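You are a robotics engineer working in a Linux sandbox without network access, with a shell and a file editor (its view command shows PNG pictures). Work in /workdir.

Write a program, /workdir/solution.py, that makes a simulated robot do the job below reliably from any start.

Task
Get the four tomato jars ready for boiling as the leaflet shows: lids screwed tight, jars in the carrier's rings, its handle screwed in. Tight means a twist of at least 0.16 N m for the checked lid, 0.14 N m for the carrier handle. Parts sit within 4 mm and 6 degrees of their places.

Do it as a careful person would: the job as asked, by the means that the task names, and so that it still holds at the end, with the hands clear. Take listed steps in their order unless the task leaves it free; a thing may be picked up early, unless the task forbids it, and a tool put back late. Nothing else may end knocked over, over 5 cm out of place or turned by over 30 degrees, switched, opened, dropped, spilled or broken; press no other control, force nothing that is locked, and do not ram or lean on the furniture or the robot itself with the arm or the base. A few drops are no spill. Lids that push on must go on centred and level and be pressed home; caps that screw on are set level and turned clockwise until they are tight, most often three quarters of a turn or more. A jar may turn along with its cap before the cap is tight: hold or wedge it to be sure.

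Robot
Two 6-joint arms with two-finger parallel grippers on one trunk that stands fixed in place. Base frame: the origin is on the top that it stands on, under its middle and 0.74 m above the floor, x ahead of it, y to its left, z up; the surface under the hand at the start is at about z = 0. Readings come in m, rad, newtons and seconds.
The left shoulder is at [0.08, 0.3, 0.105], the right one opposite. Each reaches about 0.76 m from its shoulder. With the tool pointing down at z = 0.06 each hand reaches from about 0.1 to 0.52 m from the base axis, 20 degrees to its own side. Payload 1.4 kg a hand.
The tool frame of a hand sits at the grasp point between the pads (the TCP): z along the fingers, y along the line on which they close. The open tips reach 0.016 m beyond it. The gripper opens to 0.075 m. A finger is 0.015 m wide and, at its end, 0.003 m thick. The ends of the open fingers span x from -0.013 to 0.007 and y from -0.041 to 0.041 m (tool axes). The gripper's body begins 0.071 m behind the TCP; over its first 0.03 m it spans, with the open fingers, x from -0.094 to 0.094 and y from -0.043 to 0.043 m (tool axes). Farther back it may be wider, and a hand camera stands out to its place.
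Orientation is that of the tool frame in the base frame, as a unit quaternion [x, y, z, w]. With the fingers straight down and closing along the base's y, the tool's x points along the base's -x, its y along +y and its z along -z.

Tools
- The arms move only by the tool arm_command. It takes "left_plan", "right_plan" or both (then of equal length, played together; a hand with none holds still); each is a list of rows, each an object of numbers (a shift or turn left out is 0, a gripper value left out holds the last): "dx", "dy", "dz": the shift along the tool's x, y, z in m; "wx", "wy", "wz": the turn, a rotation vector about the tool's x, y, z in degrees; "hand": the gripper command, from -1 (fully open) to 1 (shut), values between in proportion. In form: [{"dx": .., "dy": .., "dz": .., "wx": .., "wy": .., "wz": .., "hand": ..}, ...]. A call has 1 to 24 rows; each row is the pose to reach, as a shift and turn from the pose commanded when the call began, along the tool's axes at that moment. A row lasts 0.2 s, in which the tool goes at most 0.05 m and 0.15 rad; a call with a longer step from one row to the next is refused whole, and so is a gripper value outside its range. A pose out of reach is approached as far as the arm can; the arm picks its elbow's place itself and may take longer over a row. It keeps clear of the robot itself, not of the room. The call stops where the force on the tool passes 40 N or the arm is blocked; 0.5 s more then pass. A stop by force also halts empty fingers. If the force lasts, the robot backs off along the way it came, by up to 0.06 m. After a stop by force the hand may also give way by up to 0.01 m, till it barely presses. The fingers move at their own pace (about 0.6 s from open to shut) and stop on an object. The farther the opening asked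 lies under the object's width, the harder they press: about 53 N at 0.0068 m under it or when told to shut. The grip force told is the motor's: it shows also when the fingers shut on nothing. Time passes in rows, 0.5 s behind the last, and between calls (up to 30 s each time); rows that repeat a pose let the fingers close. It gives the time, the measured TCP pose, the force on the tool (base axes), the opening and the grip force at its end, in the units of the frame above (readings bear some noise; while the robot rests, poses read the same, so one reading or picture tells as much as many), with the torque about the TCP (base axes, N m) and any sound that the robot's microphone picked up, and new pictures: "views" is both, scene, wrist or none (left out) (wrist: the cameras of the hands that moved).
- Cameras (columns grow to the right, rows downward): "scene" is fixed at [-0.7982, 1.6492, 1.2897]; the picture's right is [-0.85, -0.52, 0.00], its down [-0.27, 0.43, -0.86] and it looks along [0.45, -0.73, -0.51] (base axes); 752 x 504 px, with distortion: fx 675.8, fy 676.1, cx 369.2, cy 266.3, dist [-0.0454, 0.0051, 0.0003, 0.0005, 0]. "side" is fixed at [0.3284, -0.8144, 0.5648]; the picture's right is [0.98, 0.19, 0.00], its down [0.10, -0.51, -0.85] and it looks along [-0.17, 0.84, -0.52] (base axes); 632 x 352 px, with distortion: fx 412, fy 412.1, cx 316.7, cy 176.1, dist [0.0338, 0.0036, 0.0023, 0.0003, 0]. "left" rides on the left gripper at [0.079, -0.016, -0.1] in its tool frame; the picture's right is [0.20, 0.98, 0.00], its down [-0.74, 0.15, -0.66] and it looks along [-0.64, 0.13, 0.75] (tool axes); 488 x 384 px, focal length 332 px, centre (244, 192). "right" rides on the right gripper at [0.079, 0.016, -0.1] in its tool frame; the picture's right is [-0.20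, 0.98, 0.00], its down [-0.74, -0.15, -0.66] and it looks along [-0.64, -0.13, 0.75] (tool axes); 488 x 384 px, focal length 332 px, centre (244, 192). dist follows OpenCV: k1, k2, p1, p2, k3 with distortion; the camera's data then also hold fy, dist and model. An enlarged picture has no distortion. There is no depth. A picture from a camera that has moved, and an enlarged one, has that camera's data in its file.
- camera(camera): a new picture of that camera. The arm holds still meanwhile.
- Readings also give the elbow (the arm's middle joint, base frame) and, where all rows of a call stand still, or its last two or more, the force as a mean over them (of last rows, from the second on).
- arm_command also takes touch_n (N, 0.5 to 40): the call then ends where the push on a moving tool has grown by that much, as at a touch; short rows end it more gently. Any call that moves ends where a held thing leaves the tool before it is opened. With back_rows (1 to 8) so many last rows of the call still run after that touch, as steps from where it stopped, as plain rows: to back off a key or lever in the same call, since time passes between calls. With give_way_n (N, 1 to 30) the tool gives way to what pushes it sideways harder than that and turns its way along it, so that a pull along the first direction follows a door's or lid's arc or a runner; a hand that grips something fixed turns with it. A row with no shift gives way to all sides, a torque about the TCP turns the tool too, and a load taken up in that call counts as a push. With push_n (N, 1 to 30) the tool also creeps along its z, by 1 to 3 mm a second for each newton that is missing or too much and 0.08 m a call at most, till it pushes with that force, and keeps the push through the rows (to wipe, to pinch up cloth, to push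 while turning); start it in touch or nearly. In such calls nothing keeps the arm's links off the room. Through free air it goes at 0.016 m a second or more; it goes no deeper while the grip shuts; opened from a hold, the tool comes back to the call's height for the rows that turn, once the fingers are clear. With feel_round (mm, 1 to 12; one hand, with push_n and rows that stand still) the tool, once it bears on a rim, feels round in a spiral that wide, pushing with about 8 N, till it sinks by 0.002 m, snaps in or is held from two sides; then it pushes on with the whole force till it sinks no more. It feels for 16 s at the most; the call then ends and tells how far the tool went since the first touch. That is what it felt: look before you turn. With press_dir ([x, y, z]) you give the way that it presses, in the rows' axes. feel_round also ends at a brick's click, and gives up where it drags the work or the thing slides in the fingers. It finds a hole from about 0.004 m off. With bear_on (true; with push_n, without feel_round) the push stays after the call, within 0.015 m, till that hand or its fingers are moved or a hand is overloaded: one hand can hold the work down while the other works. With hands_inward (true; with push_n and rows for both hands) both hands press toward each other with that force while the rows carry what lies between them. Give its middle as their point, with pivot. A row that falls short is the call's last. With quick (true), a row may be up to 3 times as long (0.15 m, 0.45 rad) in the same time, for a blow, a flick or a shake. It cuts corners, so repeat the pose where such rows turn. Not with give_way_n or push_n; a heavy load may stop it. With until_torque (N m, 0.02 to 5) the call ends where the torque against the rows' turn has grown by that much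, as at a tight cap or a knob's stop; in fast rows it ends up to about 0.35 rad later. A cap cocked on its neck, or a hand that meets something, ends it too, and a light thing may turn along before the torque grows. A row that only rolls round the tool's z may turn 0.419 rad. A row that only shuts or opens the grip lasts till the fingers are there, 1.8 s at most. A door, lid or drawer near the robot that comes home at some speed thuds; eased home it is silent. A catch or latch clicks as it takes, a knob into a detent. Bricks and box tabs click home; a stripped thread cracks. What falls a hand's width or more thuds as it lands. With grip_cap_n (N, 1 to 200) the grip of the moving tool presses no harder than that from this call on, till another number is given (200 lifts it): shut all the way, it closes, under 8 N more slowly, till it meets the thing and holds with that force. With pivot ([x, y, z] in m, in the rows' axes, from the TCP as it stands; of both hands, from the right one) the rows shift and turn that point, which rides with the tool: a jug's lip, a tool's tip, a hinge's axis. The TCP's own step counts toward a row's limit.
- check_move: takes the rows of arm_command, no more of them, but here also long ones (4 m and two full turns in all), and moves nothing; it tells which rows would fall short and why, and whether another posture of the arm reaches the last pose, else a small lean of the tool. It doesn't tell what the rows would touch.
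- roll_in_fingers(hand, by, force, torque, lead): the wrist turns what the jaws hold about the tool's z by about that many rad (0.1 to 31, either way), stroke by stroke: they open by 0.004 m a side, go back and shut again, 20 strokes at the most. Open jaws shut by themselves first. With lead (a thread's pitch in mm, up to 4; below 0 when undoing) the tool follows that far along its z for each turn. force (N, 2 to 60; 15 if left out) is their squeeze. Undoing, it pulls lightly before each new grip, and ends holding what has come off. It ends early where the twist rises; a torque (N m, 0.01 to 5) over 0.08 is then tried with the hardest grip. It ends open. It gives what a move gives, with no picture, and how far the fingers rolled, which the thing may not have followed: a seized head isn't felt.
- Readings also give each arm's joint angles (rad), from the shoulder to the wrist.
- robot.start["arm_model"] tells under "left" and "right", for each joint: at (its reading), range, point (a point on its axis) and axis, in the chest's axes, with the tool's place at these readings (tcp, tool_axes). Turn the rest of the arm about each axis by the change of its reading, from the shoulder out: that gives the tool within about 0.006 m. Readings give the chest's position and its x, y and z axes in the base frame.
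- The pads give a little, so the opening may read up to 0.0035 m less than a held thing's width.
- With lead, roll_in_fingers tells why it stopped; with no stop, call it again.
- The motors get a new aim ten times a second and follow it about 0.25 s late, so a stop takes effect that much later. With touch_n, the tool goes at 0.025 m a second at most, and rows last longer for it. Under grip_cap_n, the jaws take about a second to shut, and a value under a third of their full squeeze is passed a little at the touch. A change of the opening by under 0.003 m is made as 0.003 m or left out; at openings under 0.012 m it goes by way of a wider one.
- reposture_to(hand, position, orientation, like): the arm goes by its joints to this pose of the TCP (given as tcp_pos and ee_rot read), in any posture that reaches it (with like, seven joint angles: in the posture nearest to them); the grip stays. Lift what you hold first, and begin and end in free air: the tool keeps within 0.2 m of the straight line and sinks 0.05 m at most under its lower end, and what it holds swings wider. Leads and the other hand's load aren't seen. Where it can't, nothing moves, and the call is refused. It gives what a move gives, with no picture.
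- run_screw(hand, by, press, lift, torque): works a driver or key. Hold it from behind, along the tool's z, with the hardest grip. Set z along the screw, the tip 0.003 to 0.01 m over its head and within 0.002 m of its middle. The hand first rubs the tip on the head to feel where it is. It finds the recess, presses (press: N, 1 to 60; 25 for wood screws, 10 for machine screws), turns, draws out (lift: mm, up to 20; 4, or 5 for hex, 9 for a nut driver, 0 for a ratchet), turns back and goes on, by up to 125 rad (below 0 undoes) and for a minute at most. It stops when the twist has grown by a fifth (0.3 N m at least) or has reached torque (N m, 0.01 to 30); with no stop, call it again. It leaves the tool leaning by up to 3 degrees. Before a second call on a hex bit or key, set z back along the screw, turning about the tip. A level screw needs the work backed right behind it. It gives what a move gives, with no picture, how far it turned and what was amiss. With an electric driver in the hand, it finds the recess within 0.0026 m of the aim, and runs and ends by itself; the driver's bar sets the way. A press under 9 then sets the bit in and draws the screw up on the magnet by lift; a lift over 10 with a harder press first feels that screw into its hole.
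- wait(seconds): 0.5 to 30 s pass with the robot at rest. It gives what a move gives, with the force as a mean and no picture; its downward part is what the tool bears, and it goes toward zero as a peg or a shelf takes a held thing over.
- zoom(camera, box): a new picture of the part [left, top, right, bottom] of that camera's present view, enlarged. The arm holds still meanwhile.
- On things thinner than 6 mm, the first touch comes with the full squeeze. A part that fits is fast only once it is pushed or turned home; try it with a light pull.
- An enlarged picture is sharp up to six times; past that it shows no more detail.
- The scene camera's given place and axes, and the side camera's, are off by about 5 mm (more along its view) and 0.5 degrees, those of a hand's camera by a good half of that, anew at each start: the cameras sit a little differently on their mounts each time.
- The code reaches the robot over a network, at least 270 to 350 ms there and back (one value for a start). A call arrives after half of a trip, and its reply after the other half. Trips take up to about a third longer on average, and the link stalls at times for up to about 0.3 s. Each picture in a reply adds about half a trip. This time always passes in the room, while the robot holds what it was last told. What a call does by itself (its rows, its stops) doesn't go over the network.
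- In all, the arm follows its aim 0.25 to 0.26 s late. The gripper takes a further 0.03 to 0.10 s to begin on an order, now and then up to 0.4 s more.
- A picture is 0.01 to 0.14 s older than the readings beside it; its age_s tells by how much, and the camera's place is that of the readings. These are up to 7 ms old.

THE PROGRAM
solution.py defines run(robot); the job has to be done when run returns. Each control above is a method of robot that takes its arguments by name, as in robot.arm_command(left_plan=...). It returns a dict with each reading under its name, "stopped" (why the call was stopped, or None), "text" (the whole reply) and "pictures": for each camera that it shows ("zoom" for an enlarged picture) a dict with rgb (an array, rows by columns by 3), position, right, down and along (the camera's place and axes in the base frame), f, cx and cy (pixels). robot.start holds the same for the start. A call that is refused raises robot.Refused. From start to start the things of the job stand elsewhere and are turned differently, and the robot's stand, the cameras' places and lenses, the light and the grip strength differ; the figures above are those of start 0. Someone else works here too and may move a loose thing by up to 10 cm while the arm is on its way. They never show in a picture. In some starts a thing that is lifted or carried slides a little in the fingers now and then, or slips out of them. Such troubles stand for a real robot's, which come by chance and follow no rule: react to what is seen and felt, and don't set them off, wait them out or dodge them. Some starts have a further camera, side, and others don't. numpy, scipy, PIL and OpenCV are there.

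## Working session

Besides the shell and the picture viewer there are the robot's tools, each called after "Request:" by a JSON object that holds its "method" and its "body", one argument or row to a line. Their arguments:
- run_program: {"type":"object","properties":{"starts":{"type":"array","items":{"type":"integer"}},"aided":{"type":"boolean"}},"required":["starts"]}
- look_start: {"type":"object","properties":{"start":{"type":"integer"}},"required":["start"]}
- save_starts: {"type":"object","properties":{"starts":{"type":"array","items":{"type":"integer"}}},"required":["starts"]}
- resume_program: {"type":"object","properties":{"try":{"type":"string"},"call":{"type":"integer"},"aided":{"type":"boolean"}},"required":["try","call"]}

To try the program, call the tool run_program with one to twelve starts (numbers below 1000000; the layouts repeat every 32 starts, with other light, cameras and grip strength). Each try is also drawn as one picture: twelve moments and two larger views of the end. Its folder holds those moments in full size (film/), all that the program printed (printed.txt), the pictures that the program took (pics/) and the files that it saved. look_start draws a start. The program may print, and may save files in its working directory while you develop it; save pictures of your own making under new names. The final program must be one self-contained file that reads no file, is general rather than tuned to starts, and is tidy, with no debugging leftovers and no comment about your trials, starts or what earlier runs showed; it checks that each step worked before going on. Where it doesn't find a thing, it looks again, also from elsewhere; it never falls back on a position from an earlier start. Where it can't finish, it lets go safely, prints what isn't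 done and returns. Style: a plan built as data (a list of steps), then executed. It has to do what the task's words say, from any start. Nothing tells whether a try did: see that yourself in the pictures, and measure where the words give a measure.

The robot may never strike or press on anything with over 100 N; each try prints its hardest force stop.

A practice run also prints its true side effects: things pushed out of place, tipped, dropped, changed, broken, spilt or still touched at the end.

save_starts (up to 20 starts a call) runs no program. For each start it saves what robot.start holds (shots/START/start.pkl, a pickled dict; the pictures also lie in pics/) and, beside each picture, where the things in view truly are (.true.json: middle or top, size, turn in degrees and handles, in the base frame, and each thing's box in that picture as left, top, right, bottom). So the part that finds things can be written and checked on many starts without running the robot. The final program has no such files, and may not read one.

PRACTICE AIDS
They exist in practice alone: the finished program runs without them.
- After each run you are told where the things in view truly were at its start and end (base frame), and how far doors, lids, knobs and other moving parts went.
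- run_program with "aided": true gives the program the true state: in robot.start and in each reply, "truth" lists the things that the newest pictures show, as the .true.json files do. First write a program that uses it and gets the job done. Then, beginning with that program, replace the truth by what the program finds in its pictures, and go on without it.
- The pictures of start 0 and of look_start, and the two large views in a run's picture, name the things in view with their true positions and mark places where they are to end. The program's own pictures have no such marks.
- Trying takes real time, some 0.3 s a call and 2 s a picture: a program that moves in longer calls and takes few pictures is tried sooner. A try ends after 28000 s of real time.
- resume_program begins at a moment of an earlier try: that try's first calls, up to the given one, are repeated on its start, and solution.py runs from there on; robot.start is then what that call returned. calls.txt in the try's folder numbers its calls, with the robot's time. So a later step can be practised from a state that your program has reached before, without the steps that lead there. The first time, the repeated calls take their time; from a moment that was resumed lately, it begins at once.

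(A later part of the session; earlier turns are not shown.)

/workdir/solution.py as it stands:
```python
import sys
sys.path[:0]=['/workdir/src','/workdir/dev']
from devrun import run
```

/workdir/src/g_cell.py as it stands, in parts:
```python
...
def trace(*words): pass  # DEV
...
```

```bash
cd /workdir && cat src/j_main.py; cat dev/ed.py dev/ev.py dev/ev2.py dev/lg.py dev/dv.py dev/rec.py
```

```text
from i_skill import *  # DEV
# ---------------------------------------------------------------------------
# The steps of the job
# ---------------------------------------------------------------------------

SET_HEIGHT = {JAR: PLATE_H + JAR_H / 2, LID: 0.091, HANDLE: 0.084}
TIGHT_HEIGHT = {LID: 0.087, HANDLE: 0.078}
LID_TURN, HANDLE_TURN = rad(280), rad(8 * 360)
LID_TORQUE, HANDLE_TORQUE = 0.3, 0.25  # N m, with a margin for the friction of the joints
STUD = "stud"
TRIES = 4


@contextlib.contextmanager
def reported(aim):
    """Print a trouble that comes up on the way to an aim, and go on."""
    try:
        yield
    except Trouble as trouble:
        print(f"Trying to {aim}: {trouble}.")
        trace("TROUBLE", aim, trouble)  # DEV


def seat_pose(cell, kind, seat):
    """Where a part is when it has just been set in its place."""
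    if kind is LID:
        under = cell.seated(JAR, seat).at
    else:
        under = apply(cell.carrier, cell.rings[seat] if kind is JAR else np.zeros(3))
    return pose([*under[:2], SET_HEIGHT[kind]])


def open_seats(cell):
    """The kinds and seats that could take a part now."""
    seats = [(LID if cell.seated(JAR, k) else JAR, k) for k in range(len(RINGS)) if not cell.seated(LID, k)]
    return seats or [(HANDLE, STUD)] * (not cell.seated(HANDLE, STUD))


def map_table(cell):
    """Find the carrier, calibrate both arms on it, and find all else."""
    for arm in cell.arms:
        if arm.T[2, 3] < 0.15:
            arm.follow([arm.q, arm.q - [0, 0.35, 0, 0, 0, 0]])
    views = cell.survey(0.12 * (cell.surveys > 0))
    sightings = list(filter(None, (sight_carrier(view, [0.3, 0], 0.28) for view in views if view.q[0] > 0)))
    if not sightings:
        raise Trouble("did not find the carrier")
    guess = laid_flat(max(sightings, key=lambda sighting: sighting.holes.sum()).carrier())
    cell.carrier, cell.sightings = calibrate(cell.arms, sightings, guess)
    cell.calibrate_arms()
    for arm in cell.arms:
        arm.white = white_of([view for view in views if view.arm is arm])
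    for view in views:
        view.refresh()
    cell.leaflet = find_leaflet(views)
    if cell.leaflet is None:
        raise Trouble("did not find the leaflet")
    cell.boards, cell.trivets = find_boards(views), find_trivet(views)
    cell.rings = RINGS[np.argsort(-norm(apply(cell.carrier, RINGS) - foot("left")))]
    find_parts(cell, views)


def find_parts(cell, views):
    """Find the loose parts in these pictures; while some are missing, in new ones from other places."""
    likely = [(kind, seat_pose(cell, kind, seat)) for kind, seat in open_seats(cell)]
    try:
        for shaken in (0.12, 0.2, None):
            if cell.take_stock(views, likely) or shaken is None:
                break
            views = cell.survey(shaken)
    finally:
        cell.mapped = True
    for kind, seat in open_seats(cell):
        for thing in cell.loose(kind):
            if norm(thing.at - seat_pose(cell, kind, seat)[:3, 3]) < 0.012:
                with reported(f"see if the {kind.name} has got to its place"):
                    confirm(cell, cell.nearer_arm(thing.at), thing, seat)


def choose(cell, kind, goal, rise=LIFT):
    """The loose part to take next: of those that are easy to bring, the one nearest to the carrier."""
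    things = sorted(cell.loose(kind), key=lambda thing: norm(thing.at - cell.carrier[:3, 3]))
    if not things:
        raise Trouble(f"did not find a loose {kind.name}")
    costs = []
    for thing in things[:len(things) * (len(things) > 1)]:
        costs.append(first_move(cell, thing, goal[None], rise)[0])
        if costs[-1] < (2.5 if norm(thing.at - cell.carrier[:3, 3]) < 0.16 else 1) * RELAY_COST:
            return thing
    return things[np.argmin(costs or [0])]


def confirm(cell, arm, thing, seat):
    """Look whether a part that was let go sits upright in its place."""
    place = seat_pose(cell, thing.kind, seat)
    thing.T, thing.seat = place, seat
    there = False
    try:
        seen = cell.inspect(arm, thing, 3)
        off = thing.at - place[:3, 3]
        there = (seen and norm(off[:2]) < (0.009 if thing.kind is HANDLE else 0.005) and angle(thing.T[:3, 2], Z) < 0.1
                 and -0.009 < off[2] < (0.008 if thing.kind is JAR else 0.004))
        trace("confirm", thing, seen, there, off * 1e3)  # DEV
    finally:
        thing.seat = seat if there else None
    if not there:
        raise Trouble(f"the {thing.kind.name} does not sit in its place")
    thing.T = pose([*thing.at[:2], place[2, 3]])


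def look_again(cell, arm, thing):
    """Measure anew where a seated part is, with the jar under a lid; returns the height that it was seen at, or None."""
    stack = [(other, other.at[2]) for other in cell.things if other.seat == thing.seat]
    height = thing.at[2] if cell.inspect(arm, thing, 3) else None
    trace("again", thing, height is not None)  # DEV
    for other, z in stack:
        other.T = pose([*thing.at[:2], z])
    return height


def look_at_ring(cell, seat):
    """Follow the carrier, should it have shifted, by the holes in an empty ring."""
    ring = Thing(LID, raised(seat_pose(cell, JAR, seat), -JAR_H / 2))
    carrier = track_carrier(cell.look_at(cell.nearer_arm(ring.at), ring, slants=(0.05, 0.15, 0.3), around=0.09), cell.carrier)
    trace("ring", None if carrier is None else untwist(inv(cell.carrier) @ carrier)[[0, 1, 5]] * [1e3, 1e3, 57])  # DEV
    if carrier is not None:
        for thing in cell.things:
            if thing.seat is not None:
                thing.T = pose(apply(carrier @ inv(cell.carrier), thing.at))
        cell.carrier = carrier


def seat_jar(cell, seat):
    look_at_ring(cell, seat)
    place = seat_pose(cell, JAR, seat)
    arm = fetch(cell, choose(cell, JAR, place), place[None])
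    put_home(cell, arm, place, RING_TOP - PLATE_H)
    confirm(cell, arm, let_go(arm), seat)


def set_lid(cell, seat):
    jar = cell.seated(JAR, seat)
    lid = choose(cell, LID, seat_pose(cell, LID, seat))
    look_again(cell, cell.nearer_arm(lid.at), jar)
    place = seat_pose(cell, LID, seat)
    arm = fetch(cell, lid, place[None])
    put_home(cell, arm, place, 0.006, jar)
    confirm(cell, arm, let_go(arm), seat)


def run_lid_down(cell, seat):
    """Pressed down, the jar stays still until the lid is nearly tight."""
    lid = cell.seated(LID, seat)
    lid.T = pose([*lid.at[:2], TIGHT_HEIGHT[LID]])
    arm = plan_strokes(cell, lid, LID_TURNS)[0]
    look_again(cell, arm, lid)
    screw(cell, lid, plan_strokes(cell, lid, LID_TURNS), LID_TURN - lid.turned, 20, 0.16)
    lid.down = True


def tighten_lid(cell, seat):
    """One hand holds the jar while the other turns the lid."""
    lid, jar = cell.seated(LID, seat), cell.seated(JAR, seat)
    look_again(cell, cell.nearer_arm(lid.at), lid)
    (helper, pinch, T), strokes = plan_held_strokes(cell, lid, jar)
    stand_before(cell, helper, pinch, T)
    take_hold(cell, helper, pinch, T, "jar")
    trace("pinched", jar, np.array([-unit(helper.T[:3, 2] * [1, 1, 0]) @ (helper.T - T)[:3, 3]]) * 1e3)  # DEV
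    with cell.risking(T):
        tight = screw(cell, lid, strokes, 2 * np.pi, 8, LID_TORQUE, helper)
    cell.park(cell.other(helper))
    open_fingers(helper, pinch)
    helper.glide(backed(T, pinch.back), 0.015)
    check_tight(cell, cell.other(helper), lid, tight)


def check_tight(cell, arm, thing, tight):
    """A part is tight if the torque ended its turning, and it is seen to be down on its seat."""
    if not tight:
        raise Trouble(f"the {thing.kind.name} turns on and on")
    height = look_again(cell, arm, thing)
    if height is None or height > TIGHT_HEIGHT[thing.kind] + 0.003:
        raise Trouble(f"the {thing.kind.name} is not seen to be screwed home")
    thing.tight = True


def set_handle(cell, seat):
    rise, lids = 0.095, [cell.seated(LID, k) for k in range(len(RINGS))]
    handle = choose(cell, HANDLE, seat_pose(cell, HANDLE, seat), rise)
    for lid in lids:
        look_again(cell, cell.nearer_arm(handle.at), lid)
    cell.carrier = pose(np.mean([lid.at for lid in lids], 0) * [1, 1, 0], cell.carrier[:3, :3])
    places = seat_pose(cell, HANDLE, seat)[None]
    arm = fetch(cell, handle, places, rise)
    find_stud(arm, bring_over(cell, arm, places, rise, 0.015))
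    confirm(cell, arm, let_go(arm), seat)


def tighten_handle(cell, seat):
    handle = cell.seated(HANDLE, seat)
    handle.T = pose([*handle.at[:2], (SET_HEIGHT[HANDLE] + TIGHT_HEIGHT[HANDLE]) / 2])
    arm = plan_strokes(cell, handle, KNOB_TURNS)[0]
    look_again(cell, arm, handle)
    check_tight(cell, arm, handle, screw(cell, handle, plan_strokes(cell, handle, KNOB_TURNS), HANDLE_TURN, 5, HANDLE_TORQUE))


def unload(cell, arm):
    """Put what a hand holds on a free place; failing that, on whatever is under it."""
    thing = arm.held.thing
    for _ in range(3):
        with reported(f"put the {thing.kind.name} down"):
            if arm.held:
                arm.glide(room_above(cell, arm, arm.T, LIFT), 0.015)
                put_down(cell, arm, np.concatenate([free_places(cell, thing, upright, 150) for upright in (True, False)
                                                    if thing.kind is not (HANDLE if upright else LID)]))
    if arm.held:
        arm.feel_toward(raised(arm.T, -arm.T[2, 3]))
        let_go(arm)


def clear_hands(cell):
    """Put down what is held, and draw both arms back."""
    for arm in cell.arms:
        with reported(f"clear the {arm.hand} hand"):
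            if arm.held:
                unload(cell, arm)
            elif arm.T[2, 3] < 0.16:
                arm.set_grip(max(arm.width, min(arm.width + 0.016, OPENING)))
                ways = np.array([backed(arm.T, 0.05), backed(arm.T, 0.025), raised(arm.T, 0.03), arm.T])
                arm.glide(ways[np.argmax(arm.reach(ways)[1] > 0.01)], 0.015)
    for arm in cell.arms:
        with reported(f"draw the {arm.hand} arm back"):
            cell.park(arm)


def recover(cell):
    clear_hands(cell)
    if cell.rings is not None:
        cell.mapped = False
        find_parts(cell, cell.survey())


class Step:
    def __init__(self, name, act, done, *args):
        self.name, self.act, self.done, self.args = name, act, done, args
        self.tries = 0


def make_plan():
    def is_(kind, state):
        return lambda cell, seat: bool(getattr(cell.seated(kind, seat), state, False))
    plan = [Step("find the carrier and the parts", map_table, lambda cell: cell.rings is not None)]
    plan += [Step(f"stand jar {k + 1} in its ring", seat_jar, is_(JAR, "upright"), k) for k in range(4)]
    for k in range(4):
        plan += [Step(f"set lid {k + 1} on its jar", set_lid, is_(LID, "upright"), k),
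                 Step(f"screw lid {k + 1} down", run_lid_down, is_(LID, "down"), k),
                 Step(f"tighten lid {k + 1}", tighten_lid, is_(LID, "tight"), k)]
    return plan + [Step("set the handle on its stud", set_handle, is_(HANDLE, "upright"), STUD),
                   Step("screw the handle tight", tighten_handle, is_(HANDLE, "tight"), STUD)]


def carry_out(cell, plan):
    """Do the first step that is not done, again and again; returns the steps that remain."""
    while True:
        remaining = [step for step in plan if not step.done(cell, *step.args)]
        if not remaining or remaining[0].tries == TRIES:
            return remaining
        step = remaining[0]
        step.tries += 1
        trace("STEP", step.name)  # DEV
        with reported(step.name):
            step.act(cell, *step.args)
            continue
        with reported("find the parts again"):
            recover(cell)


def run(robot):
    cell = Cell(robot)
    remaining = carry_out(cell, make_plan())
    clear_hands(cell)
    print("Not done: " + "; ".join(step.name for step in remaining) if remaining else "All done.")
def sub(f,a,b):
    f='/workdir/src/'+f+'.py';s=open(f).read();assert s.count(a)==1,(f,a,s.count(a));open(f,'w').write(s.replace(a,b))
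def cut(f,a,b,new):
    f='/workdir/src/'+f+'.py';s=open(f).read();i=s.index(a);j=s.index(b,i) if b else len(s);open(f,'w').write(s[:i]+new+s[j:])
"""true relative turn of each lid on its jar, and the handle's history"""
import pickle,sys,glob,numpy as np
def ev(run,hist=False):
    L=pickle.load(open(run+'/log.pkl','rb'));S={};H=[];last=None
    for e in L:
        T=e.get('truth')
        if not T or not e['pictures']: continue
        J=[x for x in T if x['name']=='tomato jar' and x['tilt']<5]
        C=[x for x in T if x['name']=='jar carrier']
        for x in T:
            if x['name']=='checked lid' and 0.08<x['centre'][2]<0.095:
                for j in J:
                    if np.hypot(*(np.array(j['centre'])-x['centre'])[:2])<0.005:
                        k=[k for k in S if np.hypot(*(np.array(k)-j['centre'][:2]))<0.02] or [tuple(j['centre'][:2])]
                        S.setdefault(k[0],[]).append((x['centre'][2],x['yaw']-j['yaw'],x['tilt']))
            if x['name']=='carrier handle' and x['tilt']<40:
                h=(x['centre'],x['yaw'],x['tilt'],C and C[0]['centre'][:2],C and C[0]['yaw'])
                if h[:3]!=last: H.append((e['n'],)+h)
                last=h[:3]
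    out=[]
    for k,v in S.items():
        v=[a for a in v if a[0]<0.0915]
        out.append(f"z{v[0][0]*1e3:.0f}>{v[-1][0]*1e3:.0f}:{(v[0][1]-v[-1][1])%360:.0f}"+(f"t{v[-1][2]}" if v[-1][2] else ''))
    print(run.split('/')[-1],' '.join(out))
    if hist:
        for h in H: print('  ',h)
if __name__=='__main__':
    for r in sorted(glob.glob(f'/workdir/runs/{sys.argv[1]}*')): ev(r,len(sys.argv)>2)
"""per stroke: true turn of lid on jar, jar's turn, torque reading"""
import pickle,sys,glob,numpy as np
for run in sorted(glob.glob(f'/workdir/runs/{sys.argv[1]}*')):
    L=pickle.load(open(run+'/log.pkl','rb'));print(run[-11:],end='');cur=None
    def st(e,p):
        T=e['truth'];l=min((x for x in T if x['name']=='checked lid'),key=lambda x:np.linalg.norm(x['centre']-p));j=min((x for x in T if x['name']=='tomato jar'),key=lambda x:np.linalg.norm(np.array(x['centre'])[:2]-p[:2]))
        return l,j
    for a,e in zip(L,L[1:]):
        if 'until_torque' in e['args']:
            h='left' if 'left_plan' in e['args'] else 'right';p=np.array(e[h+'_tcp_pos'])
            if p[2]>0.12: continue
            (l0,j0),(l,j)=st(a,p),st(e,p)
            if cur is None or np.linalg.norm(np.array(j['centre'])-cur)>0.02: cur=np.array(j['centre']);r0=l0['yaw']-j0['yaw'];print('\n  ',h[0],end=' ')
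            s=e['stopped'] or ''
            print(f"{(r0-l['yaw']+j['yaw'])%360:.0f}/j{(j0['yaw']-j['yaw']+20)%360-20:.0f}{'T' if 'torque' in s else 'F' if s else ''}({a[h+'_torque'][2]:.2f},{e[h+'_torque'][2]:.2f})",end=' ')
    print()
import pickle,sys,numpy as np
np.set_printoptions(precision=1,suppress=True,linewidth=250)
L=pickle.load(open(f"/workdir/runs/{sys.argv[1].replace('_','_start')}/log.pkl",'rb'))
for e in eval('L[%s]'%sys.argv[2]):
    a=e['args'];h='left' if 'left_plan' in a else 'right'
    if e['name']!='arm_command': print(e['n'],e['name']);continue
    if 'refused' in e: print(e['n'],e['refused']);continue
    t=' | '.join(l for l in e['text'].split('\n') if not l.startswith(('left_','right_','time_s','chest','truth','right joints','left joints')))[:260]
    r=a[h+'_plan'];print(e['n'],h[0],len(r),np.array([r[-1][k]*m for k,m in zip(('dx','dy','dz','wx','wy','wz'),(1e3,)*3+(1,)*3)]),r[0].get('hand',''),[k for k in a if 'plan' not in k and k!='press_dir'],np.array(e[h+'_tcp_pos'])*1e3,e[h+'_force'],e[h+'_torque'][2],e[h+'_width'],t)
"""views of a dev run"""
import sys,pickle,glob,time;sys.path[:0]=['/workdir','/workdir/src','/workdir/dev']
from j_main import *
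from mont import mont
np.set_printoptions(precision=2,suppress=True,linewidth=190)
class A: pass
def views(run):
    out=[]
    for i,d in enumerate(pickle.load(open(glob.glob(f'/workdir/runs/{run}/views.pkl')[0],'rb'))):
        v=View.__new__(View);v.__dict__.update(d);v.i=i;v.rgb=cv2.imdecode(d['jpg'],1);v.free=cv2.imdecode(d['free'],0);v.arm=A();v.arm.white=d['white'];v.arm.hand=d['hand'];out.append(v)
    return out
def over(v,things=(),mask=True):
    im=np.ascontiguousarray(v.rgb[...,::-1]).copy()
    if mask: cv2.drawContours(im,cv2.findContours(v.free,cv2.RETR_LIST,cv2.CHAIN_APPROX_NONE)[0],-1,(255,200,0),1)
    for t in things:
        for p,_ in outline(t.model,apply(inv(t.T),v.T[:3,3])):
            for u in v.project(apply(t.T,p)): cv2.circle(im,(int(round(u[0])),int(round(u[1]))),1,(0,255,0),-1)
    return im
if __name__=='__main__':
    ims=[];lab=[]
    for a in sys.argv[2:]:
        r,ns=a.split(':');V=views(r.replace('_','_start'))
        for n in eval('np.r_[%s]'%ns.replace('-',':')): ims.append(over(V[n]));lab.append(f'{r} {n}')
    c=int(sys.argv[1]);mont(ims,c,'/workdir/v/a.png',min(488,1500//c),lab)
"""Development only: a robot wrapper that logs every call."""
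import pickle,time,sys,builtins
class Rec:
    def __init__(s,robot):
        s._r=robot;s.start=robot.start;s.Refused=robot.Refused;s.log=[];s.tag='';s.truth=robot.start.get('truth');s.t=0
        s._add('start',{},robot.start,0)
    def _add(s,name,k,r,wall):
        e={a:b for a,b in r.items() if a!='pictures'}
        e['pictures']={c:{a:b for a,b in p.items() if a!='rgb'} for c,p in r.get('pictures',{}).items()}
        e.update(name=name,args=k,wall=wall,tag=s.tag,n=len(s.log));s.log.append(e)
        if r.get('truth'): s.truth=r['truth']
        s.t=r.get('time_s',s.t)
    def __getattr__(s,name):
        def f(**k):
            t=time.time()
            try: r=getattr(s._r,name)(**k)
            except s.Refused as e:
                s._add(name,k,{'refused':str(e)},0);raise
            s._add(name,k,r,time.time()-t);return r
        return f
    def save(s): pickle.dump(s.log,open('log.pkl','wb'))
_f=None
def note(*a):
    global _f
    if _f is None: _f=open('notes.txt','w',buffering=1)
    print(*a,file=_f)
```

```bash
cd /workdir && cat > dev/build.py <<'EOF'
import glob,sys,re
parts=[]
for f in sorted(glob.glob('/workdir/src/[a-j]_*.py')):
    parts.append(''.join(l for l in open(f) if not l.rstrip().endswith('# DEV')).strip('\n'))
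s='\n\n\n'.join(parts)+'\n'
assert 'trace(' not in s
compile(s,'solution.py','exec')
open('/workdir/final.py','w').write(s)
if sys.argv[1]=='final': open('/workdir/solution.py','w').write(s)
else: open('/workdir/solution.py','w').write(f"import sys\nsys.path[:0]=['/workdir/src','/workdir/dev']\nfrom {sys.argv[1]} import run\n")
print(len(s.split('\n')),'lines')
EOF
python3 dev/build.py devrun; grep -n "TROUBLE\|STEP" runs/023_start15/notes.txt | cut -c1-170; cd dev; python3 ev.py 023; python3 ev2.py 023; cat rubplot.py
```

```text
1996 lines
1:   0.0 c0 v0 STEP find the carrier and the parts
13: 203.5 c95 v42 STEP stand jar 1 in its ring
26: 268.5 c126 v50 STEP stand jar 2 in its ring
38: 318.4 c154 v57 STEP stand jar 3 in its ring
50: 371.6 c179 v64 STEP stand jar 4 in its ring
62: 425.0 c204 v71 STEP set lid 1 on its jar
76: 486.6 c240 v80 STEP screw lid 1 down
87: 557.1 c269 v82 STEP tighten lid 1
102: 645.9 c307 v86 STEP set lid 2 on its jar
116: 704.0 c337 v94 STEP screw lid 2 down
127: 769.4 c365 v96 STEP tighten lid 2
142: 850.4 c402 v100 STEP set lid 3 on its jar
157: 907.2 c435 v108 STEP screw lid 3 down
170: 982.1 c466 v110 STEP tighten lid 3
185:1056.3 c499 v114 STEP set lid 4 on its jar
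193:1088.6 c515 v122 TROUBLE set lid 4 on its jar the lid is no longer where it was
197:1192.0 c569 v146 STEP set lid 4 on its jar
210:1257.0 c601 v154 STEP screw lid 4 down
221:1324.2 c628 v156 STEP tighten lid 4
236:1415.5 c669 v160 STEP set the handle on its stud
308:1547.5 c763 v172 TROUBLE set the handle on its stud the handle did not find its stud
313:1656.6 c823 v195 STEP set the handle on its stud
491:1898.7 c1022 v207 TROUBLE set the handle on its stud the handle did not find its stud
496:2008.5 c1083 v230 STEP set the handle on its stud
517:2079.7 c1123 v242 TROUBLE set the handle on its stud the handle did not find its stud
523:2206.9 c1188 v267 STEP set the handle on its stud
536:2255.2 c1215 v279 TROUBLE set the handle on its stud the fingers met something on their way to the handle
023_start15 z91>87:270 z91>87:284 z91>87:270 z91>87:270
023_start17 z91>87:270 z91>87:271 z91>87:285 z91>87:270
023_start20 z91>87:270 z91>87:271 z91>87:270 z91>87:268
023_start8 z91>87:270 z91>87:270 z91>87:269 z91>87:270
023_start15
   l 122/j1(-0.04,0.10) 244/j0(-0.01,0.08) 252/j31(-0.01,0.16) 270/j1T(0.09,-0.06) 270/j0T(0.16,-0.06) 
   l 123/j1(-0.01,0.09) 245/j0(0.01,0.08) 267/j17(-0.03,0.18) 285/j0T(0.03,-0.01) 285/j0T(-0.04,-0.02) 
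   l 120/j3(0.00,0.10) 240/j3(-0.04,0.10) 256/j12T(0.05,0.02) 256/j2T(0.00,0.02) 270/j1T(0.08,-0.07) 270/j0T(-0.02,-0.11) 
   l 123/j0(0.05,0.05) 245/j1(0.04,0.10) 253/j30(-0.05,0.17) 270/j0T(0.04,-0.14) 270/j0T(-0.03,-0.05) 
023_start17
   r 123/j1(-0.05,0.03) 245/j1(-0.01,0.04) 254/j3T(0.06,-0.03) 254/j3T(-0.01,0.02) 270/j2T(-0.02,-0.10) 270/j1T(0.06,-0.07) 
   r 123/j0(0.07,0.07) 245/j1(0.07,0.13) 251/j33(0.11,0.22) 270/j5T(-0.07,-0.13) 268/j6T(0.22,0.01) 271/j0T(-0.10,-0.02) 270/j1T(-0.04,-0.08) 
   r 123/j1(0.04,0.09) 245/j1(0.01,0.10) 269/j-1T(-0.01,-0.05) 269/j2T(0.00,-0.03) 284/j1T(-0.07,-0.16) 285/j0T(0.04,-0.05) 
   r 122/j0(-0.01,0.11) 244/j0(0.00,0.15) 253/j3T(0.01,-0.02) 255/j19T(0.04,0.01) 255/j3T(0.02,0.02) 270/j1T(-0.02,-0.01) 270/j0T(0.01,-0.06) 
023_start20
   r 121/j2(0.02,0.09) 239/j4(0.02,0.10) 254/j25(0.03,0.18) 270/j1T(-0.09,0.00) 270/j0T(0.03,-0.04) 
   r 124/j0(0.02,0.06) 245/j1(-0.02,0.06) 255/j11T(-0.01,-0.06) 255/j3T(0.04,-0.03) 267/j0T(-0.05,-0.06) 271/j0T(0.01,0.06) 
   r 121/j3(-0.05,0.06) 244/j0(-0.03,0.11) 254/j9T(-0.06,-0.04) 254/j14T(-0.07,-0.04) 268/j5T(0.00,-0.15) 270/j0T(-0.01,-0.11) 
   l 122/j1(0.01,0.11) 245/j1(0.02,0.12) 251/j32(-0.02,0.22) 268/j1T(0.01,-0.02) 269/j0T(-0.13,-0.08) 
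/023_start8
   l 121/j1(-0.06,0.07) 243/j1(-0.04,0.07) 258/j7T(-0.01,-0.05) 258/j15(-0.07,0.18) 270/j1T(-0.09,-0.08) 271/j1T(0.00,-0.08) 
   l 119/j4(-0.07,0.07) 240/j3(-0.06,0.08) 258/j21(-0.03,0.22) 270/j0T(0.04,-0.02) 270/j0T(0.05,-0.02) 
   l 122/j0(-0.03,0.07) 243/j0(-0.05,0.07) 252/j31(-0.03,0.18) 270/j3T(0.04,-0.10) 269/j2T(-0.01,-0.16) 
   l 122/j1(-0.01,0.09) 244/j1(-0.01,0.11) 252/j31(0.03,0.18) 270/j1T(0.05,-0.19) 269/j2T(0.01,-0.12) 
import re,sys,numpy as np,cv2,glob
sys.path.insert(0,'/workdir');from mont import mont
ims=[];lab=[]
for f in sorted(sum((glob.glob(f'/workdir/runs/{a}*/notes.txt') for a in sys.argv[1:]),[])):
    T=[];last=-9
    for l in open(f):
        if ' rub ' in l:
            c=int(l.split()[1][1:]);v=[np.array(x.split(),float) for x in re.findall(r'\[([^\]]*)\]',l)[:3]]
            if c>last+1: T.append([])
            last=c;T[-1].append(np.r_[v[0],v[1],v[2]])
    for t in T:
        t=np.array(t);im=np.full((300,300,3),60,np.uint8);P=lambda p:(int(150+p[0]*16),int(150-p[1]*16))
        for r in (2,4,6,8): cv2.circle(im,(150,150),r*16,(90,90,90))
        for a,b in zip(t,t[1:]): cv2.line(im,P(a[4:]),P(b[4:]),(200,200,200))
        for a in t: cv2.circle(im,P(a[4:]),3,tuple(int(x) for x in cv2.applyColorMap(np.uint8([[np.clip((a[6]-3)/5*255,0,255)]]),cv2.COLORMAP_JET)[0,0]),-1)
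        ims.append(im);lab.append(f.split('/')[-2]);print(lab[-1],len(t),' '.join('%.1f'%z for z in t[:,6]))
mont(ims,5,'/workdir/v/a.png',None,lab)
```

```bash
cd /workdir && sed -n '236,540p' runs/023_start15/notes.txt | grep -v " rub " | cut -c1-220; python3 dev/rubplot.py 023 | cut -c1-600
```

```text
1415.5 c669 v160 STEP set the handle on its stud
1427.5 c674 v162 inspect lid[333  36  85] t3 h-98 err[ 1.8 -0.7 -2.2] tt0 ty83 2 2 0.78
1427.5 c674 v162 again lid[333  36  85] t3 h-98 err[ 1.8 -0.7 -2.2] tt0 ty83 True
1433.5 c678 v164 inspect lid[253  21  84] t3 h-96 err[ 1.1 -0.5 -2.6] tt0 ty-89 2 2 0.79
1433.5 c678 v164 again lid[253  21  84] t3 h-96 err[ 1.1 -0.5 -2.6] tt0 ty-89 True
1439.8 c682 v166 inspect lid[322 113  84] t1 h-36 err[ 2.1 -0.5 -2.9] tt0 ty56 2 2 0.75
1439.8 c682 v166 again lid[322 113  84] t1 h-36 err[ 2.1 -0.5 -2.9] tt0 ty56 True
1445.4 c686 v168 inspect lid[239  99  86] t1 h67 err[ 1.3 -0.7 -1. ] tt0 ty150 2 2 0.76
1445.4 c686 v168 again lid[239  99  86] t1 h67 err[ 1.3 -0.7 -1. ] tt0 ty150 True
1453.8 c690 v170 inspect handle[ 370 -232   13] t89 h-76 err[ 1.8 -3.3 -6.4] tt93 ty-146 2 2 0.57
1453.8 c690 v170 plan handle[ 370 -232   13] t89 h-76 err[ 1.8 -3.3 -6.4] tt93 ty-146 0.57 right 5 None
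1465.0 c695 v171 at grip r[ 383.2 -284.9   18.2] F[-2.2 -0.3 -0.4] M0.01 w46.9 g0 off[ 0.6 -0.2  0.1] 0.5deg
1466.3 c696 v171 closed r[ 383.4 -284.4   18.3] F[0.1 0.6 0.4] M-0.02 w30.6 g52
1474.7 c699 v172 in hand handle[287  64 176] t1 h96 err[4.5 3.3 1.1] tt5 ty-141 False [ 0.  0.  0.  0. -0.  0.]
1485.9 c706 v172 hover r[282.9  65.5 153.6] F[-1.5 -1.1 -3.8] M0.04 w30.6 g52 off[0.5 0.6 0.7] 0.6deg
1547.5 c763 v172 TROUBLE set the handle on its stud the handle did not find its stud
1557.5 c767 v173 in hand handle[ 371 -192  103] t88 h-20 err[ 3.3 -1.3 -7.6] tt93 ty-92 False [ 0.  0.  0.  0. -0.  0.]
1563.4 c771 v173 hover r[ 420.8 -210.5   42.5] F[ 4.8  0.8 -0.7] M0.02 w30.4 g52 off[ 0.4 -0.1 -0.1] 0.1deg
1566.7 c773 v173 down r[ 421.6 -210.9   27.6] F[-6.6 -0.9 -1.2] M-0.05 w30.4 g52 off[ 1.2 -0.5 -3. ] 0.3deg True
1656.6 c823 v195 found handle[ 365 -195   21] t89 h-20 err[-0.4 -1.7 -2.7] tt88 ty-115 0.61
1656.6 c823 v195 STEP set the handle on its stud
1667.4 c827 v197 inspect lid[333  35  86] t1 h-19 err[ 1.9 -1.8 -0.9] tt0 ty83 2 2 0.8
1667.4 c827 v197 again lid[333  35  86] t1 h-19 err[ 1.9 -1.8 -0.9] tt0 ty83 True
1673.4 c831 v199 inspect lid[253  20  87] t1 h2 err[ 0.5 -0.6 -0. ] tt0 ty-89 2 2 0.8
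1673.4 c831 v199 again lid[253  20  87] t1 h2 err[ 0.5 -0.6 -0. ] tt0 ty-89 True
1679.3 c835 v201 inspect lid[323 112  86] t1 h45 err[ 3.1 -1.6 -1.4] tt0 ty56 2 2 0.8
1679.3 c835 v201 again lid[323 112  86] t1 h45 err[ 3.1 -1.6 -1.4] tt0 ty56 True
1685.3 c839 v203 inspect lid[239 100  86] t1 h0 err[ 1.2 -0.2 -0.9] tt0 ty150 2 2 0.8
1685.3 c839 v203 again lid[239 100  86] t1 h0 err[ 1.2 -0.2 -0.9] tt0 ty150 True
1693.5 c843 v205 inspect handle[ 365 -194   25] t89 h-20 err[-0.3 -1.3  0.8] tt88 ty-115 2 2 0.67
1693.5 c843 v205 plan handle[ 365 -194   25] t89 h-20 err[-0.3 -1.3  0.8] tt88 ty-115 0.41 right 5 None
1703.4 c849 v206 at grip r[ 415.9 -213.1   30.9] F[-3.7 -0.7 -1.2] M0.04 w46.9 g0 off[ 0.5 -0.3  0. ] 0.1deg
1704.7 c850 v206 closed r[ 415.8 -212.5   30.9] F[-1.2 -0.4  0.2] M0.03 w30.6 g52
1712.2 c853 v207 in hand handle[285  65 176] t1 h66 err[-1.8 -1.4 -3.2] tt0 ty-126 False [-0.  0.  0.  0. -0.  0.]
1722.2 c859 v207 hover r[283.   64.  153.8] F[-0.2 -3.  -1.3] M-0.02 w30.6 g52 off[ 0.3 -0.5  0.6] 0.2deg
1898.7 c1022 v207 TROUBLE set the handle on its stud the handle did not find its stud
1908.3 c1026 v208 in hand handle[ 322 -167  124] t87 h0 err[-0.3 -1.2  1.1] tt86 ty-98 False [-0.  0.  0.  0. -0.  0.]
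1915.7 c1031 v208 hover r[ 373.8 -166.9   41.6] F[-1.3 -0.6 -2.8] M0.04 w30.6 g52 off[-0.3  0.1 -0.7] 0.1deg
1919.0 c1033 v208 down r[ 373.3 -167.    30.9] F[0.  0.1 1.1] M-0.02 w30.6 g52 off[-0.9 -0.   0.5] 0.1deg True
2008.5 c1083 v230 found handle[ 318 -167   23] t89 h0 err[-0.8 -2.  -0.9] tt88 ty-96 0.57
2008.5 c1083 v230 STEP set the handle on its stud
2018.8 c1087 v232 inspect lid[333  35  86] t1 h22 err[ 2.3 -1.8 -1.2] tt0 ty83 2 2 0.8
2018.8 c1087 v232 again lid[333  35  86] t1 h22 err[ 2.3 -1.8 -1.2] tt0 ty83 True
2024.6 c1091 v234 inspect lid[252  20  86] t1 h23 err[ 0.1 -0.7 -0.8] tt0 ty-89 2 2 0.8
2024.6 c1091 v234 again lid[252  20  86] t1 h23 err[ 0.1 -0.7 -0.8] tt0 ty-89 True
2031.6 c1095 v236 inspect lid[322 113  85] t0 h73 err[ 1.9 -0.7 -2.2] tt0 ty56 2 2 0.8
2031.6 c1095 v236 again lid[322 113  85] t0 h73 err[ 1.9 -0.7 -2.2] tt0 ty56 True
2037.7 c1099 v238 inspect lid[239 100  87] t2 h119 err[ 1.1 -0.4 -0.5] tt0 ty150 2 2 0.8
2037.7 c1099 v238 again lid[239 100  87] t2 h119 err[ 1.1 -0.4 -0.5] tt0 ty150 True
2045.0 c1103 v240 inspect handle[ 318 -167   25] t88 h1 err[-0.9 -2.4  0.6] tt88 ty-96 2 2 0.61
2045.0 c1103 v240 plan handle[ 318 -167   25] t88 h1 err[-0.9 -2.4  0.6] tt88 ty-96 0.38 right 5 None
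2054.5 c1107 v241 at grip r[ 372.1 -167.1   32.3] F[1.  0.  0.7] M-0.03 w46.7 g0 off[ 0.2 -0.3  0.7] 0.2deg
2055.7 c1108 v241 closed r[ 372.3 -167.1   31.7] F[2.6 0.7 3.8] M0.00 w31.1 g52
2063.3 c1111 v242 in hand handle[286  63 174] t2 h79 err[ 0.6 -2.7 -3.9] tt1 ty-130 False [-0.  0.  0.  0.  0.  0.]
2073.2 c1117 v242 hover r[281.9  63.8 151.7] F[ 1.9  3.3 -2. ] M0.01 w31.1 g52 off[-0.4 -0.8 -1.7] 0.4deg
2079.7 c1123 v242 TROUBLE set the handle on its stud the handle did not find its stud
2093.7 c1127 v243 in hand handle[ 121 -140  113] t88 h180 err[ 3.  -0.8  2.6] tt86 ty78 False [-0.  0.  0.  0.  0.  0.]
2100.0 c1131 v243 hover r[  65.9 -142.4   32.2] F[-1.5  0.  -0.7] M-0.03 w30.8 g52 off[ 0.1 -0.4 -0.3] 0.3deg
2103.0 c1133 v243 down r[  67.3 -144.4   21.6] F[-0.9  0.   2. ] M-0.06 w30.8 g52 off[ 1.5 -2.4  1.1] 0.5deg True
2206.9 c1188 v267 inspect handle[ 120 -144   12] t90 h179 err[ 2.1  0.3 -1.7] tt88 ty85 2 2 0.49
2206.9 c1188 v267 found handle[ 120 -144   12] t90 h179 err[ 2.1  0.3 -1.7] tt88 ty85 0.29
2206.9 c1188 v267 STEP set the handle on its stud
2213.8 c1192 v269 inspect lid[332  33  85] t2 h-93 err[ 3.1 -1.1 -1.8] tt0 ty82 2 2 0.79
2213.8 c1192 v269 again lid[332  33  85] t2 h-93 err[ 3.1 -1.1 -1.8] tt0 ty82 True
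2219.3 c1196 v271 inspect lid[251  19  85] t2 h-107 err[ 1.6  0.4 -2. ] tt0 ty-90 2 2 0.78
2219.3 c1196 v271 again lid[251  19  85] t2 h-107 err[ 1.6  0.4 -2. ] tt0 ty-90 True
2226.6 c1200 v273 inspect lid[322 110  86] t1 h37 err[ 3.  -2.  -1.3] tt0 ty55 2 2 0.8
2226.6 c1200 v273 again lid[322 110  86] t1 h37 err[ 3.  -2.  -1.3] tt0 ty55 True
2232.4 c1204 v275 inspect lid[239  99  86] t1 h-6 err[ 0.8 -0.2 -1.2] tt0 ty150 2 2 0.8
2232.4 c1204 v275 again lid[239  99  86] t1 h-6 err[ 0.8 -0.2 -1.2] tt0 ty150 True
2240.4 c1208 v277 inspect handle[ 120 -145   15] t89 h179 err[ 1.8 -1.1  1.2] tt88 ty85 2 1 0.26
2245.3 c1210 v278 inspect handle[ 120 -145   15] t89 h179 err[ 1.9 -1.3  1.1] tt88 ty85 3 2 0.38
2245.3 c1210 v278 plan handle[ 120 -145   15] t89 h179 err[ 1.9 -1.3  1.1] tt88 ty85 0.42 right 5 None
2255.2 c1215 v279 at grip r[  66.9 -144.2   33. ] F[-1.  -0.3  1.8] M-0.06 w46.9 g0 off[ 0.9  0.  12.3] 0.3deg
2255.2 c1215 v279 TROUBLE set the handle on its stud the fingers met something on their way to the handle
2360.0 c1270 v303 inspect handle[ 121 -144   10] t91 h179 err[ 2.7 -0.5 -4.2] tt88 ty85 2 2 0.51
2360.0 c1270 v303 found handle[ 121 -144   10] t91 h179 err[ 2.7 -0.5 -4.2] tt88 ty85 0.28
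2360.0 c1270 v303 MARK
023_start15 57 11.0 8.7 8.5 8.8 9.0 9.0 8.8 8.8 8.9 9.1 9.0 8.8 8.9 8.9 8.9 8.6 8.7 8.7 8.6 8.6 8.6 8.9 8.9 9.1 8.9 9.0 9.2 9.1 9.1 8.3 8.2 8.2 8.0 7.9 7.9 7.9 7.3 7.1 5.8 4.7 4.5 4.6 4.8 4.5 3.8 3.7 2.9 2.6 2.8 2.9 2.8 1.8 0.6 0.4 -0.4 -1.9 -3.6
023_start15 163 13.2 11.8 11.5 11.2 10.6 10.2 10.2 10.2 9.3 8.1 6.6 6.3 5.8 4.5 4.2 4.4 4.7 4.6 5.3 4.9 4.9 4.9 5.0 5.5 4.8 4.9 4.6 4.5 4.7 5.2 5.5 5.4 5.3 5.3 4.9 4.5 5.3 4.9 5.4 4.6 5.3 4.8 4.5 5.1 4.7 4.4 4.2 4.5 4.4 4.3 4.4 4.9 4.7 5.0 4.9 4.6 3.9 4.4 4.6 4.4 4.5 4.4 4.6 4.9 4.8 5.4 5.5 4.8 5.9 6.3 4.8 4.8 4.5 4.6 5.4 4.6 5.0 4.8 4.6 5.5 5.5 5.3 4.9 4.9 4.4 5.3 4.9 4.5 4.7 4.9 5.3 5.9 5.4 5.0 4.6 4.9 4.8 6.2 4.5 5.8 5.7 5.9 4.8 4.5 4.9 4.7 4.8 5.0 4.8 4.7 5.3 5.6 6.0 4.5 5.8 5.2 4.9 4.8 4.8 4.3 4.3 5.2 4.8 5.5 4.7 4.9 4.8 4.4 5.0 5.1 5.5 5.7 5.9 6.3 6.4 5.5 5.1 5.1 6.0 5.1 4.8 4.6 4.8 4.9 
023_start15 6 9.6 5.1 2.6 1.4 -1.3 -3.4
023_start17 155 12.1 10.8 9.0 7.1 6.2 5.2 5.2 4.8 5.2 4.9 5.1 5.3 5.7 5.3 4.9 4.8 5.1 5.1 5.1 4.8 5.0 4.9 5.7 5.6 5.4 5.3 5.1 5.0 5.0 5.2 5.1 5.1 4.9 5.1 5.3 5.2 4.9 4.9 6.0 6.4 6.4 6.1 6.3 6.2 5.9 6.0 6.1 5.6 5.4 6.0 5.8 5.3 5.0 5.5 5.5 6.0 5.6 5.9 5.5 5.5 5.4 5.3 6.3 6.3 6.4 6.9 6.8 5.7 5.8 5.6 5.3 5.5 5.5 5.6 5.1 5.7 5.6 5.2 5.7 5.5 5.2 6.3 5.5 5.3 5.7 5.5 6.0 5.9 5.9 5.8 5.7 5.9 6.4 5.7 5.6 5.2 5.3 5.2 5.7 5.6 5.1 5.2 5.7 5.9 5.7 6.6 5.4 5.3 5.5 5.1 5.2 5.8 5.5 5.0 5.1 5.1 5.9 5.1 5.2 5.0 5.4 5.2 5.1 5.0 5.1 5.1 5.1 5.1 5.2 5.2 5.2 5.3 5.4 5.6 5.5 5.0 5.8 5.9 5.3 5.1 4.8 5.1 5.1 5.0 5.1 5.
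023_start17 30 9.8 7.3 7.1 7.0 7.3 7.2 7.2 7.1 6.6 6.8 7.3 7.3 7.4 7.4 7.2 7.2 7.2 6.9 6.4 6.5 5.6 5.6 5.0 4.0 2.8 2.0 0.6 0.4 0.4 0.3
023_start20 23 10.8 8.6 6.2 3.3 3.2 3.9 3.5 3.2 2.9 3.2 3.3 3.1 3.5 2.5 2.5 2.7 2.8 1.7 2.6 2.9 3.0 1.2 1.1
023_start8 40 11.5 9.9 8.0 7.1 7.3 7.2 7.4 7.5 7.2 7.3 7.8 7.4 7.3 7.4 6.9 7.1 7.1 7.2 7.5 7.2 6.8 6.3 6.3 6.1 5.4 5.4 5.2 5.0 5.1 4.5 3.9 3.5 3.3 2.2 1.9 2.0 0.9 0.5 0.4 0.3
```

```bash
cd /workdir && grep " rub " runs/023_start15/notes.txt | awk 'NR<=8 || (NR>54 && NR<=68) || NR>215' | cut -c1-200
```

```text
1487.0 c707 v172 rub 0 [0. 0.] [0. 0.] [ 0.3 -0.4 11. ] handle[287  64 176] t1 h96 err[ 4.5  0.3 82.1] tt5 ty-141
1488.1 c708 v172 rub 0 [0. 0.] [-0.1  0.2] [0.2 0.4 8.7] handle[287  64 176] t1 h96 err[ 4.5 -0.7 84.1] tt5 ty-141
1489.2 c709 v172 rub 0 [0. 0.] [-0.2 -0. ] [1.2 1.6 8.5] handle[287  64 176] t1 h96 err[ 4.5 -1.7 84.1] tt4 ty-141
1490.2 c710 v172 rub 1 [-0.8 -0.2] [-0.7 -0.6] [0.2 2.1 8.8] handle[287  64 176] t1 h96 err[ 4.5 -0.7 84.1] tt4 ty-141
1491.3 c711 v172 rub 2 [-0.  -1.2] [-1.1 -1.6] [0.5 0.2 9. ] handle[287  64 176] t1 h96 err[ 4.5  0.3 84.1] tt4 ty-141
1492.4 c712 v172 rub 3 [ 1.3 -0.8] [-1.3 -2.1] [0.5 0.2 9. ] handle[287  64 176] t1 h96 err[ 4.5  0.3 84.1] tt4 ty-141
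1493.5 c713 v172 rub 4 [1.6 0.6] [-1.  -2.5] [1.2 0.4 8.8] handle[287  64 176] t1 h96 err[ 4.5  0.3 84.1] tt4 ty-141
1494.6 c714 v172 rub 5 [0.8 1.7] [-0.9 -2.4] [2.1 1.2 8.8] handle[287  64 176] t1 h96 err[ 4.5 -0.7 84.1] tt4 ty-141
1545.3 c761 v172 rub 1 [ 8.4 -6.6] [-1.4 -1. ] [ 8.7 -6.8 -0.4] handle[287  64 176] t1 h96 err[-1.5  7.3 94.1] tt5 ty-141
1546.4 c762 v172 rub 0 [ 9.2 -6.4] [-1.5 -0.9] [ 9.1 -6.8 -1.9] handle[287  64 176] t1 h96 err[-1.5  6.3 95.1] tt5 ty-141
1547.5 c763 v172 rub 0 [ 9.2 -6.4] [-1.5 -0.7] [ 9.2 -6.7 -3.6] handle[287  64 176] t1 h96 err[-1.5  6.3 96.1] tt6 ty-141
1723.3 c860 v207 rub 0 [0. 0.] [0. 0.] [ 0.6  0.4 13.2] handle[285  65 176] t1 h66 err[-2.8 -3.4 75.8] tt1 ty-126
1724.4 c861 v207 rub 1 [-0.8 -0.2] [-0.2 -0.2] [ 0.5 -0.6 11.8] handle[285  65 176] t1 h66 err[-2.8 -2.4 77.8] tt1 ty-126
1725.5 c862 v207 rub 0 [0. 0.] [-0.8  0. ] [ 0.   0.4 11.5] handle[285  65 176] t1 h66 err[-1.8 -3.4 77.8] tt1 ty-126
1726.6 c863 v207 rub 1 [-0.8 -0.2] [-0.8 -0.1] [-1.2  0.  11.2] handle[285  65 176] t1 h66 err[-1.8 -3.4 77.8] tt1 ty-126
1727.6 c864 v207 rub 2 [-0.  -1.2] [-0.6 -0.2] [-0.1 -0.9 10.6] handle[285  65 176] t1 h66 err[-1.8 -2.4 78.8] tt1 ty-126
1728.7 c865 v207 rub 0 [-0.1 -0.9] [-0.6 -0.3] [-0.4 -1.1 10.2] handle[285  65 176] t1 h66 err[-1.8 -2.4 78.8] tt1 ty-126
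1729.8 c866 v207 rub 1 [-0.9 -1. ] [-0.5 -0.3] [-0.5 -1.1 10.2] handle[285  65 176] t1 h66 err[-1.8 -2.4 78.8] tt1 ty-126
1730.9 c867 v207 rub 2 [-0.1 -2.1] [-0.7 -0.2] [-0.5 -1.1 10.2] handle[285  65 176] t1 h66 err[-1.8 -2.4 78.8] tt1 ty-126
1732.0 c868 v207 rub 3 [ 1.2 -1.6] [-0.5 -0.7] [ 0.4 -2.6  9.3] handle[285  65 176] t1 h66 err[-1.8 -1.4 79.8] tt1 ty-126
1733.0 c869 v207 rub 0 [ 0.4 -2.6] [-0.2 -0.3] [ 0.6 -2.3  8.1] handle[285  65 176] t1 h66 err[-1.8 -1.4 80.8] tt1 ty-126
1734.1 c870 v207 rub 0 [ 0.4 -2.6] [-0.3 -0.4] [ 1.1 -2.9  6.6] handle[285  65 176] t1 h66 err[-1.8 -0.4 82.8] tt1 ty-126
1894.3 c1018 v207 rub 144 [ 5.8 -7.4] [-1.8  0.3] [ 5.9 -7.7  4.7] handle[285  65 176] t1 h66 err[-6.8  4.6 84.8] tt1 ty-126
1895.4 c1019 v207 rub 145 [ 6.6 -6.3] [-1.9  0.4] [ 6.4 -6.7  4.5] handle[285  65 176] t1 h66 err[-6.8  3.6 84.8] tt1 ty-126
1896.5 c1020 v207 rub 146 [ 7.3 -5. ] [-1.7  0.6] [ 6.9 -4.9  5.4] handle[285  65 176] t1 h66 err[-7.8  1.6 83.8] tt1 ty-126
1897.6 c1021 v207 rub 147 [ 7.7 -3.6] [-1.6  0.6] [ 7.4 -3.8  4.9] handle[285  65 176] t1 h66 err[-7.8  0.6 84.8] tt1 ty-126
1898.7 c1022 v207 rub 148 [ 7.8 -2.2] [-1.5  0.7] [ 7.9 -1.6  4.8] handle[285  65 176] t1 h66 err[-8.8 -1.4 84.8] tt1 ty-126
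2074.3 c1118 v242 rub 0 [0. 0.] [0. 0.] [-1.2 -2.   9.6] handle[286  63 174] t2 h79 err[-0.4 -3.7 77.1] tt1 ty-131
2075.3 c1119 v242 rub 0 [0. 0.] [0.5 0.8] [-0.2 -1.2  5.1] handle[286  63 174] t2 h79 err[-0.4 -4.7 81.1] tt1 ty-131
2076.4 c1120 v242 rub 0 [0. 0.] [0.6 1.3] [1.3 0.1 2.6] handle[286  63 174] t2 h79 err[-1.4 -4.7 84.1] tt1 ty-131
2077.5 c1121 v242 rub 0 [0. 0.] [0.  1.2] [1.3 0.5 1.4] handle[286  63 174] t2 h79 err[-1.4 -4.7 85.1] tt1 ty-131
2078.6 c1122 v242 rub 0 [0. 0.] [-0.5  1. ] [-0.   0.9 -1.3] handle[286  63 174] t2 h79 err[-0.4 -4.7 88.1] tt1 ty-131
2079.7 c1123 v242 rub 0 [0. 0.] [-0.4  0.7] [-0.4  0.1 -3.4] handle[286  63 174] t2 h79 err[-0.4 -5.7 90.1] tt0 ty-131
```

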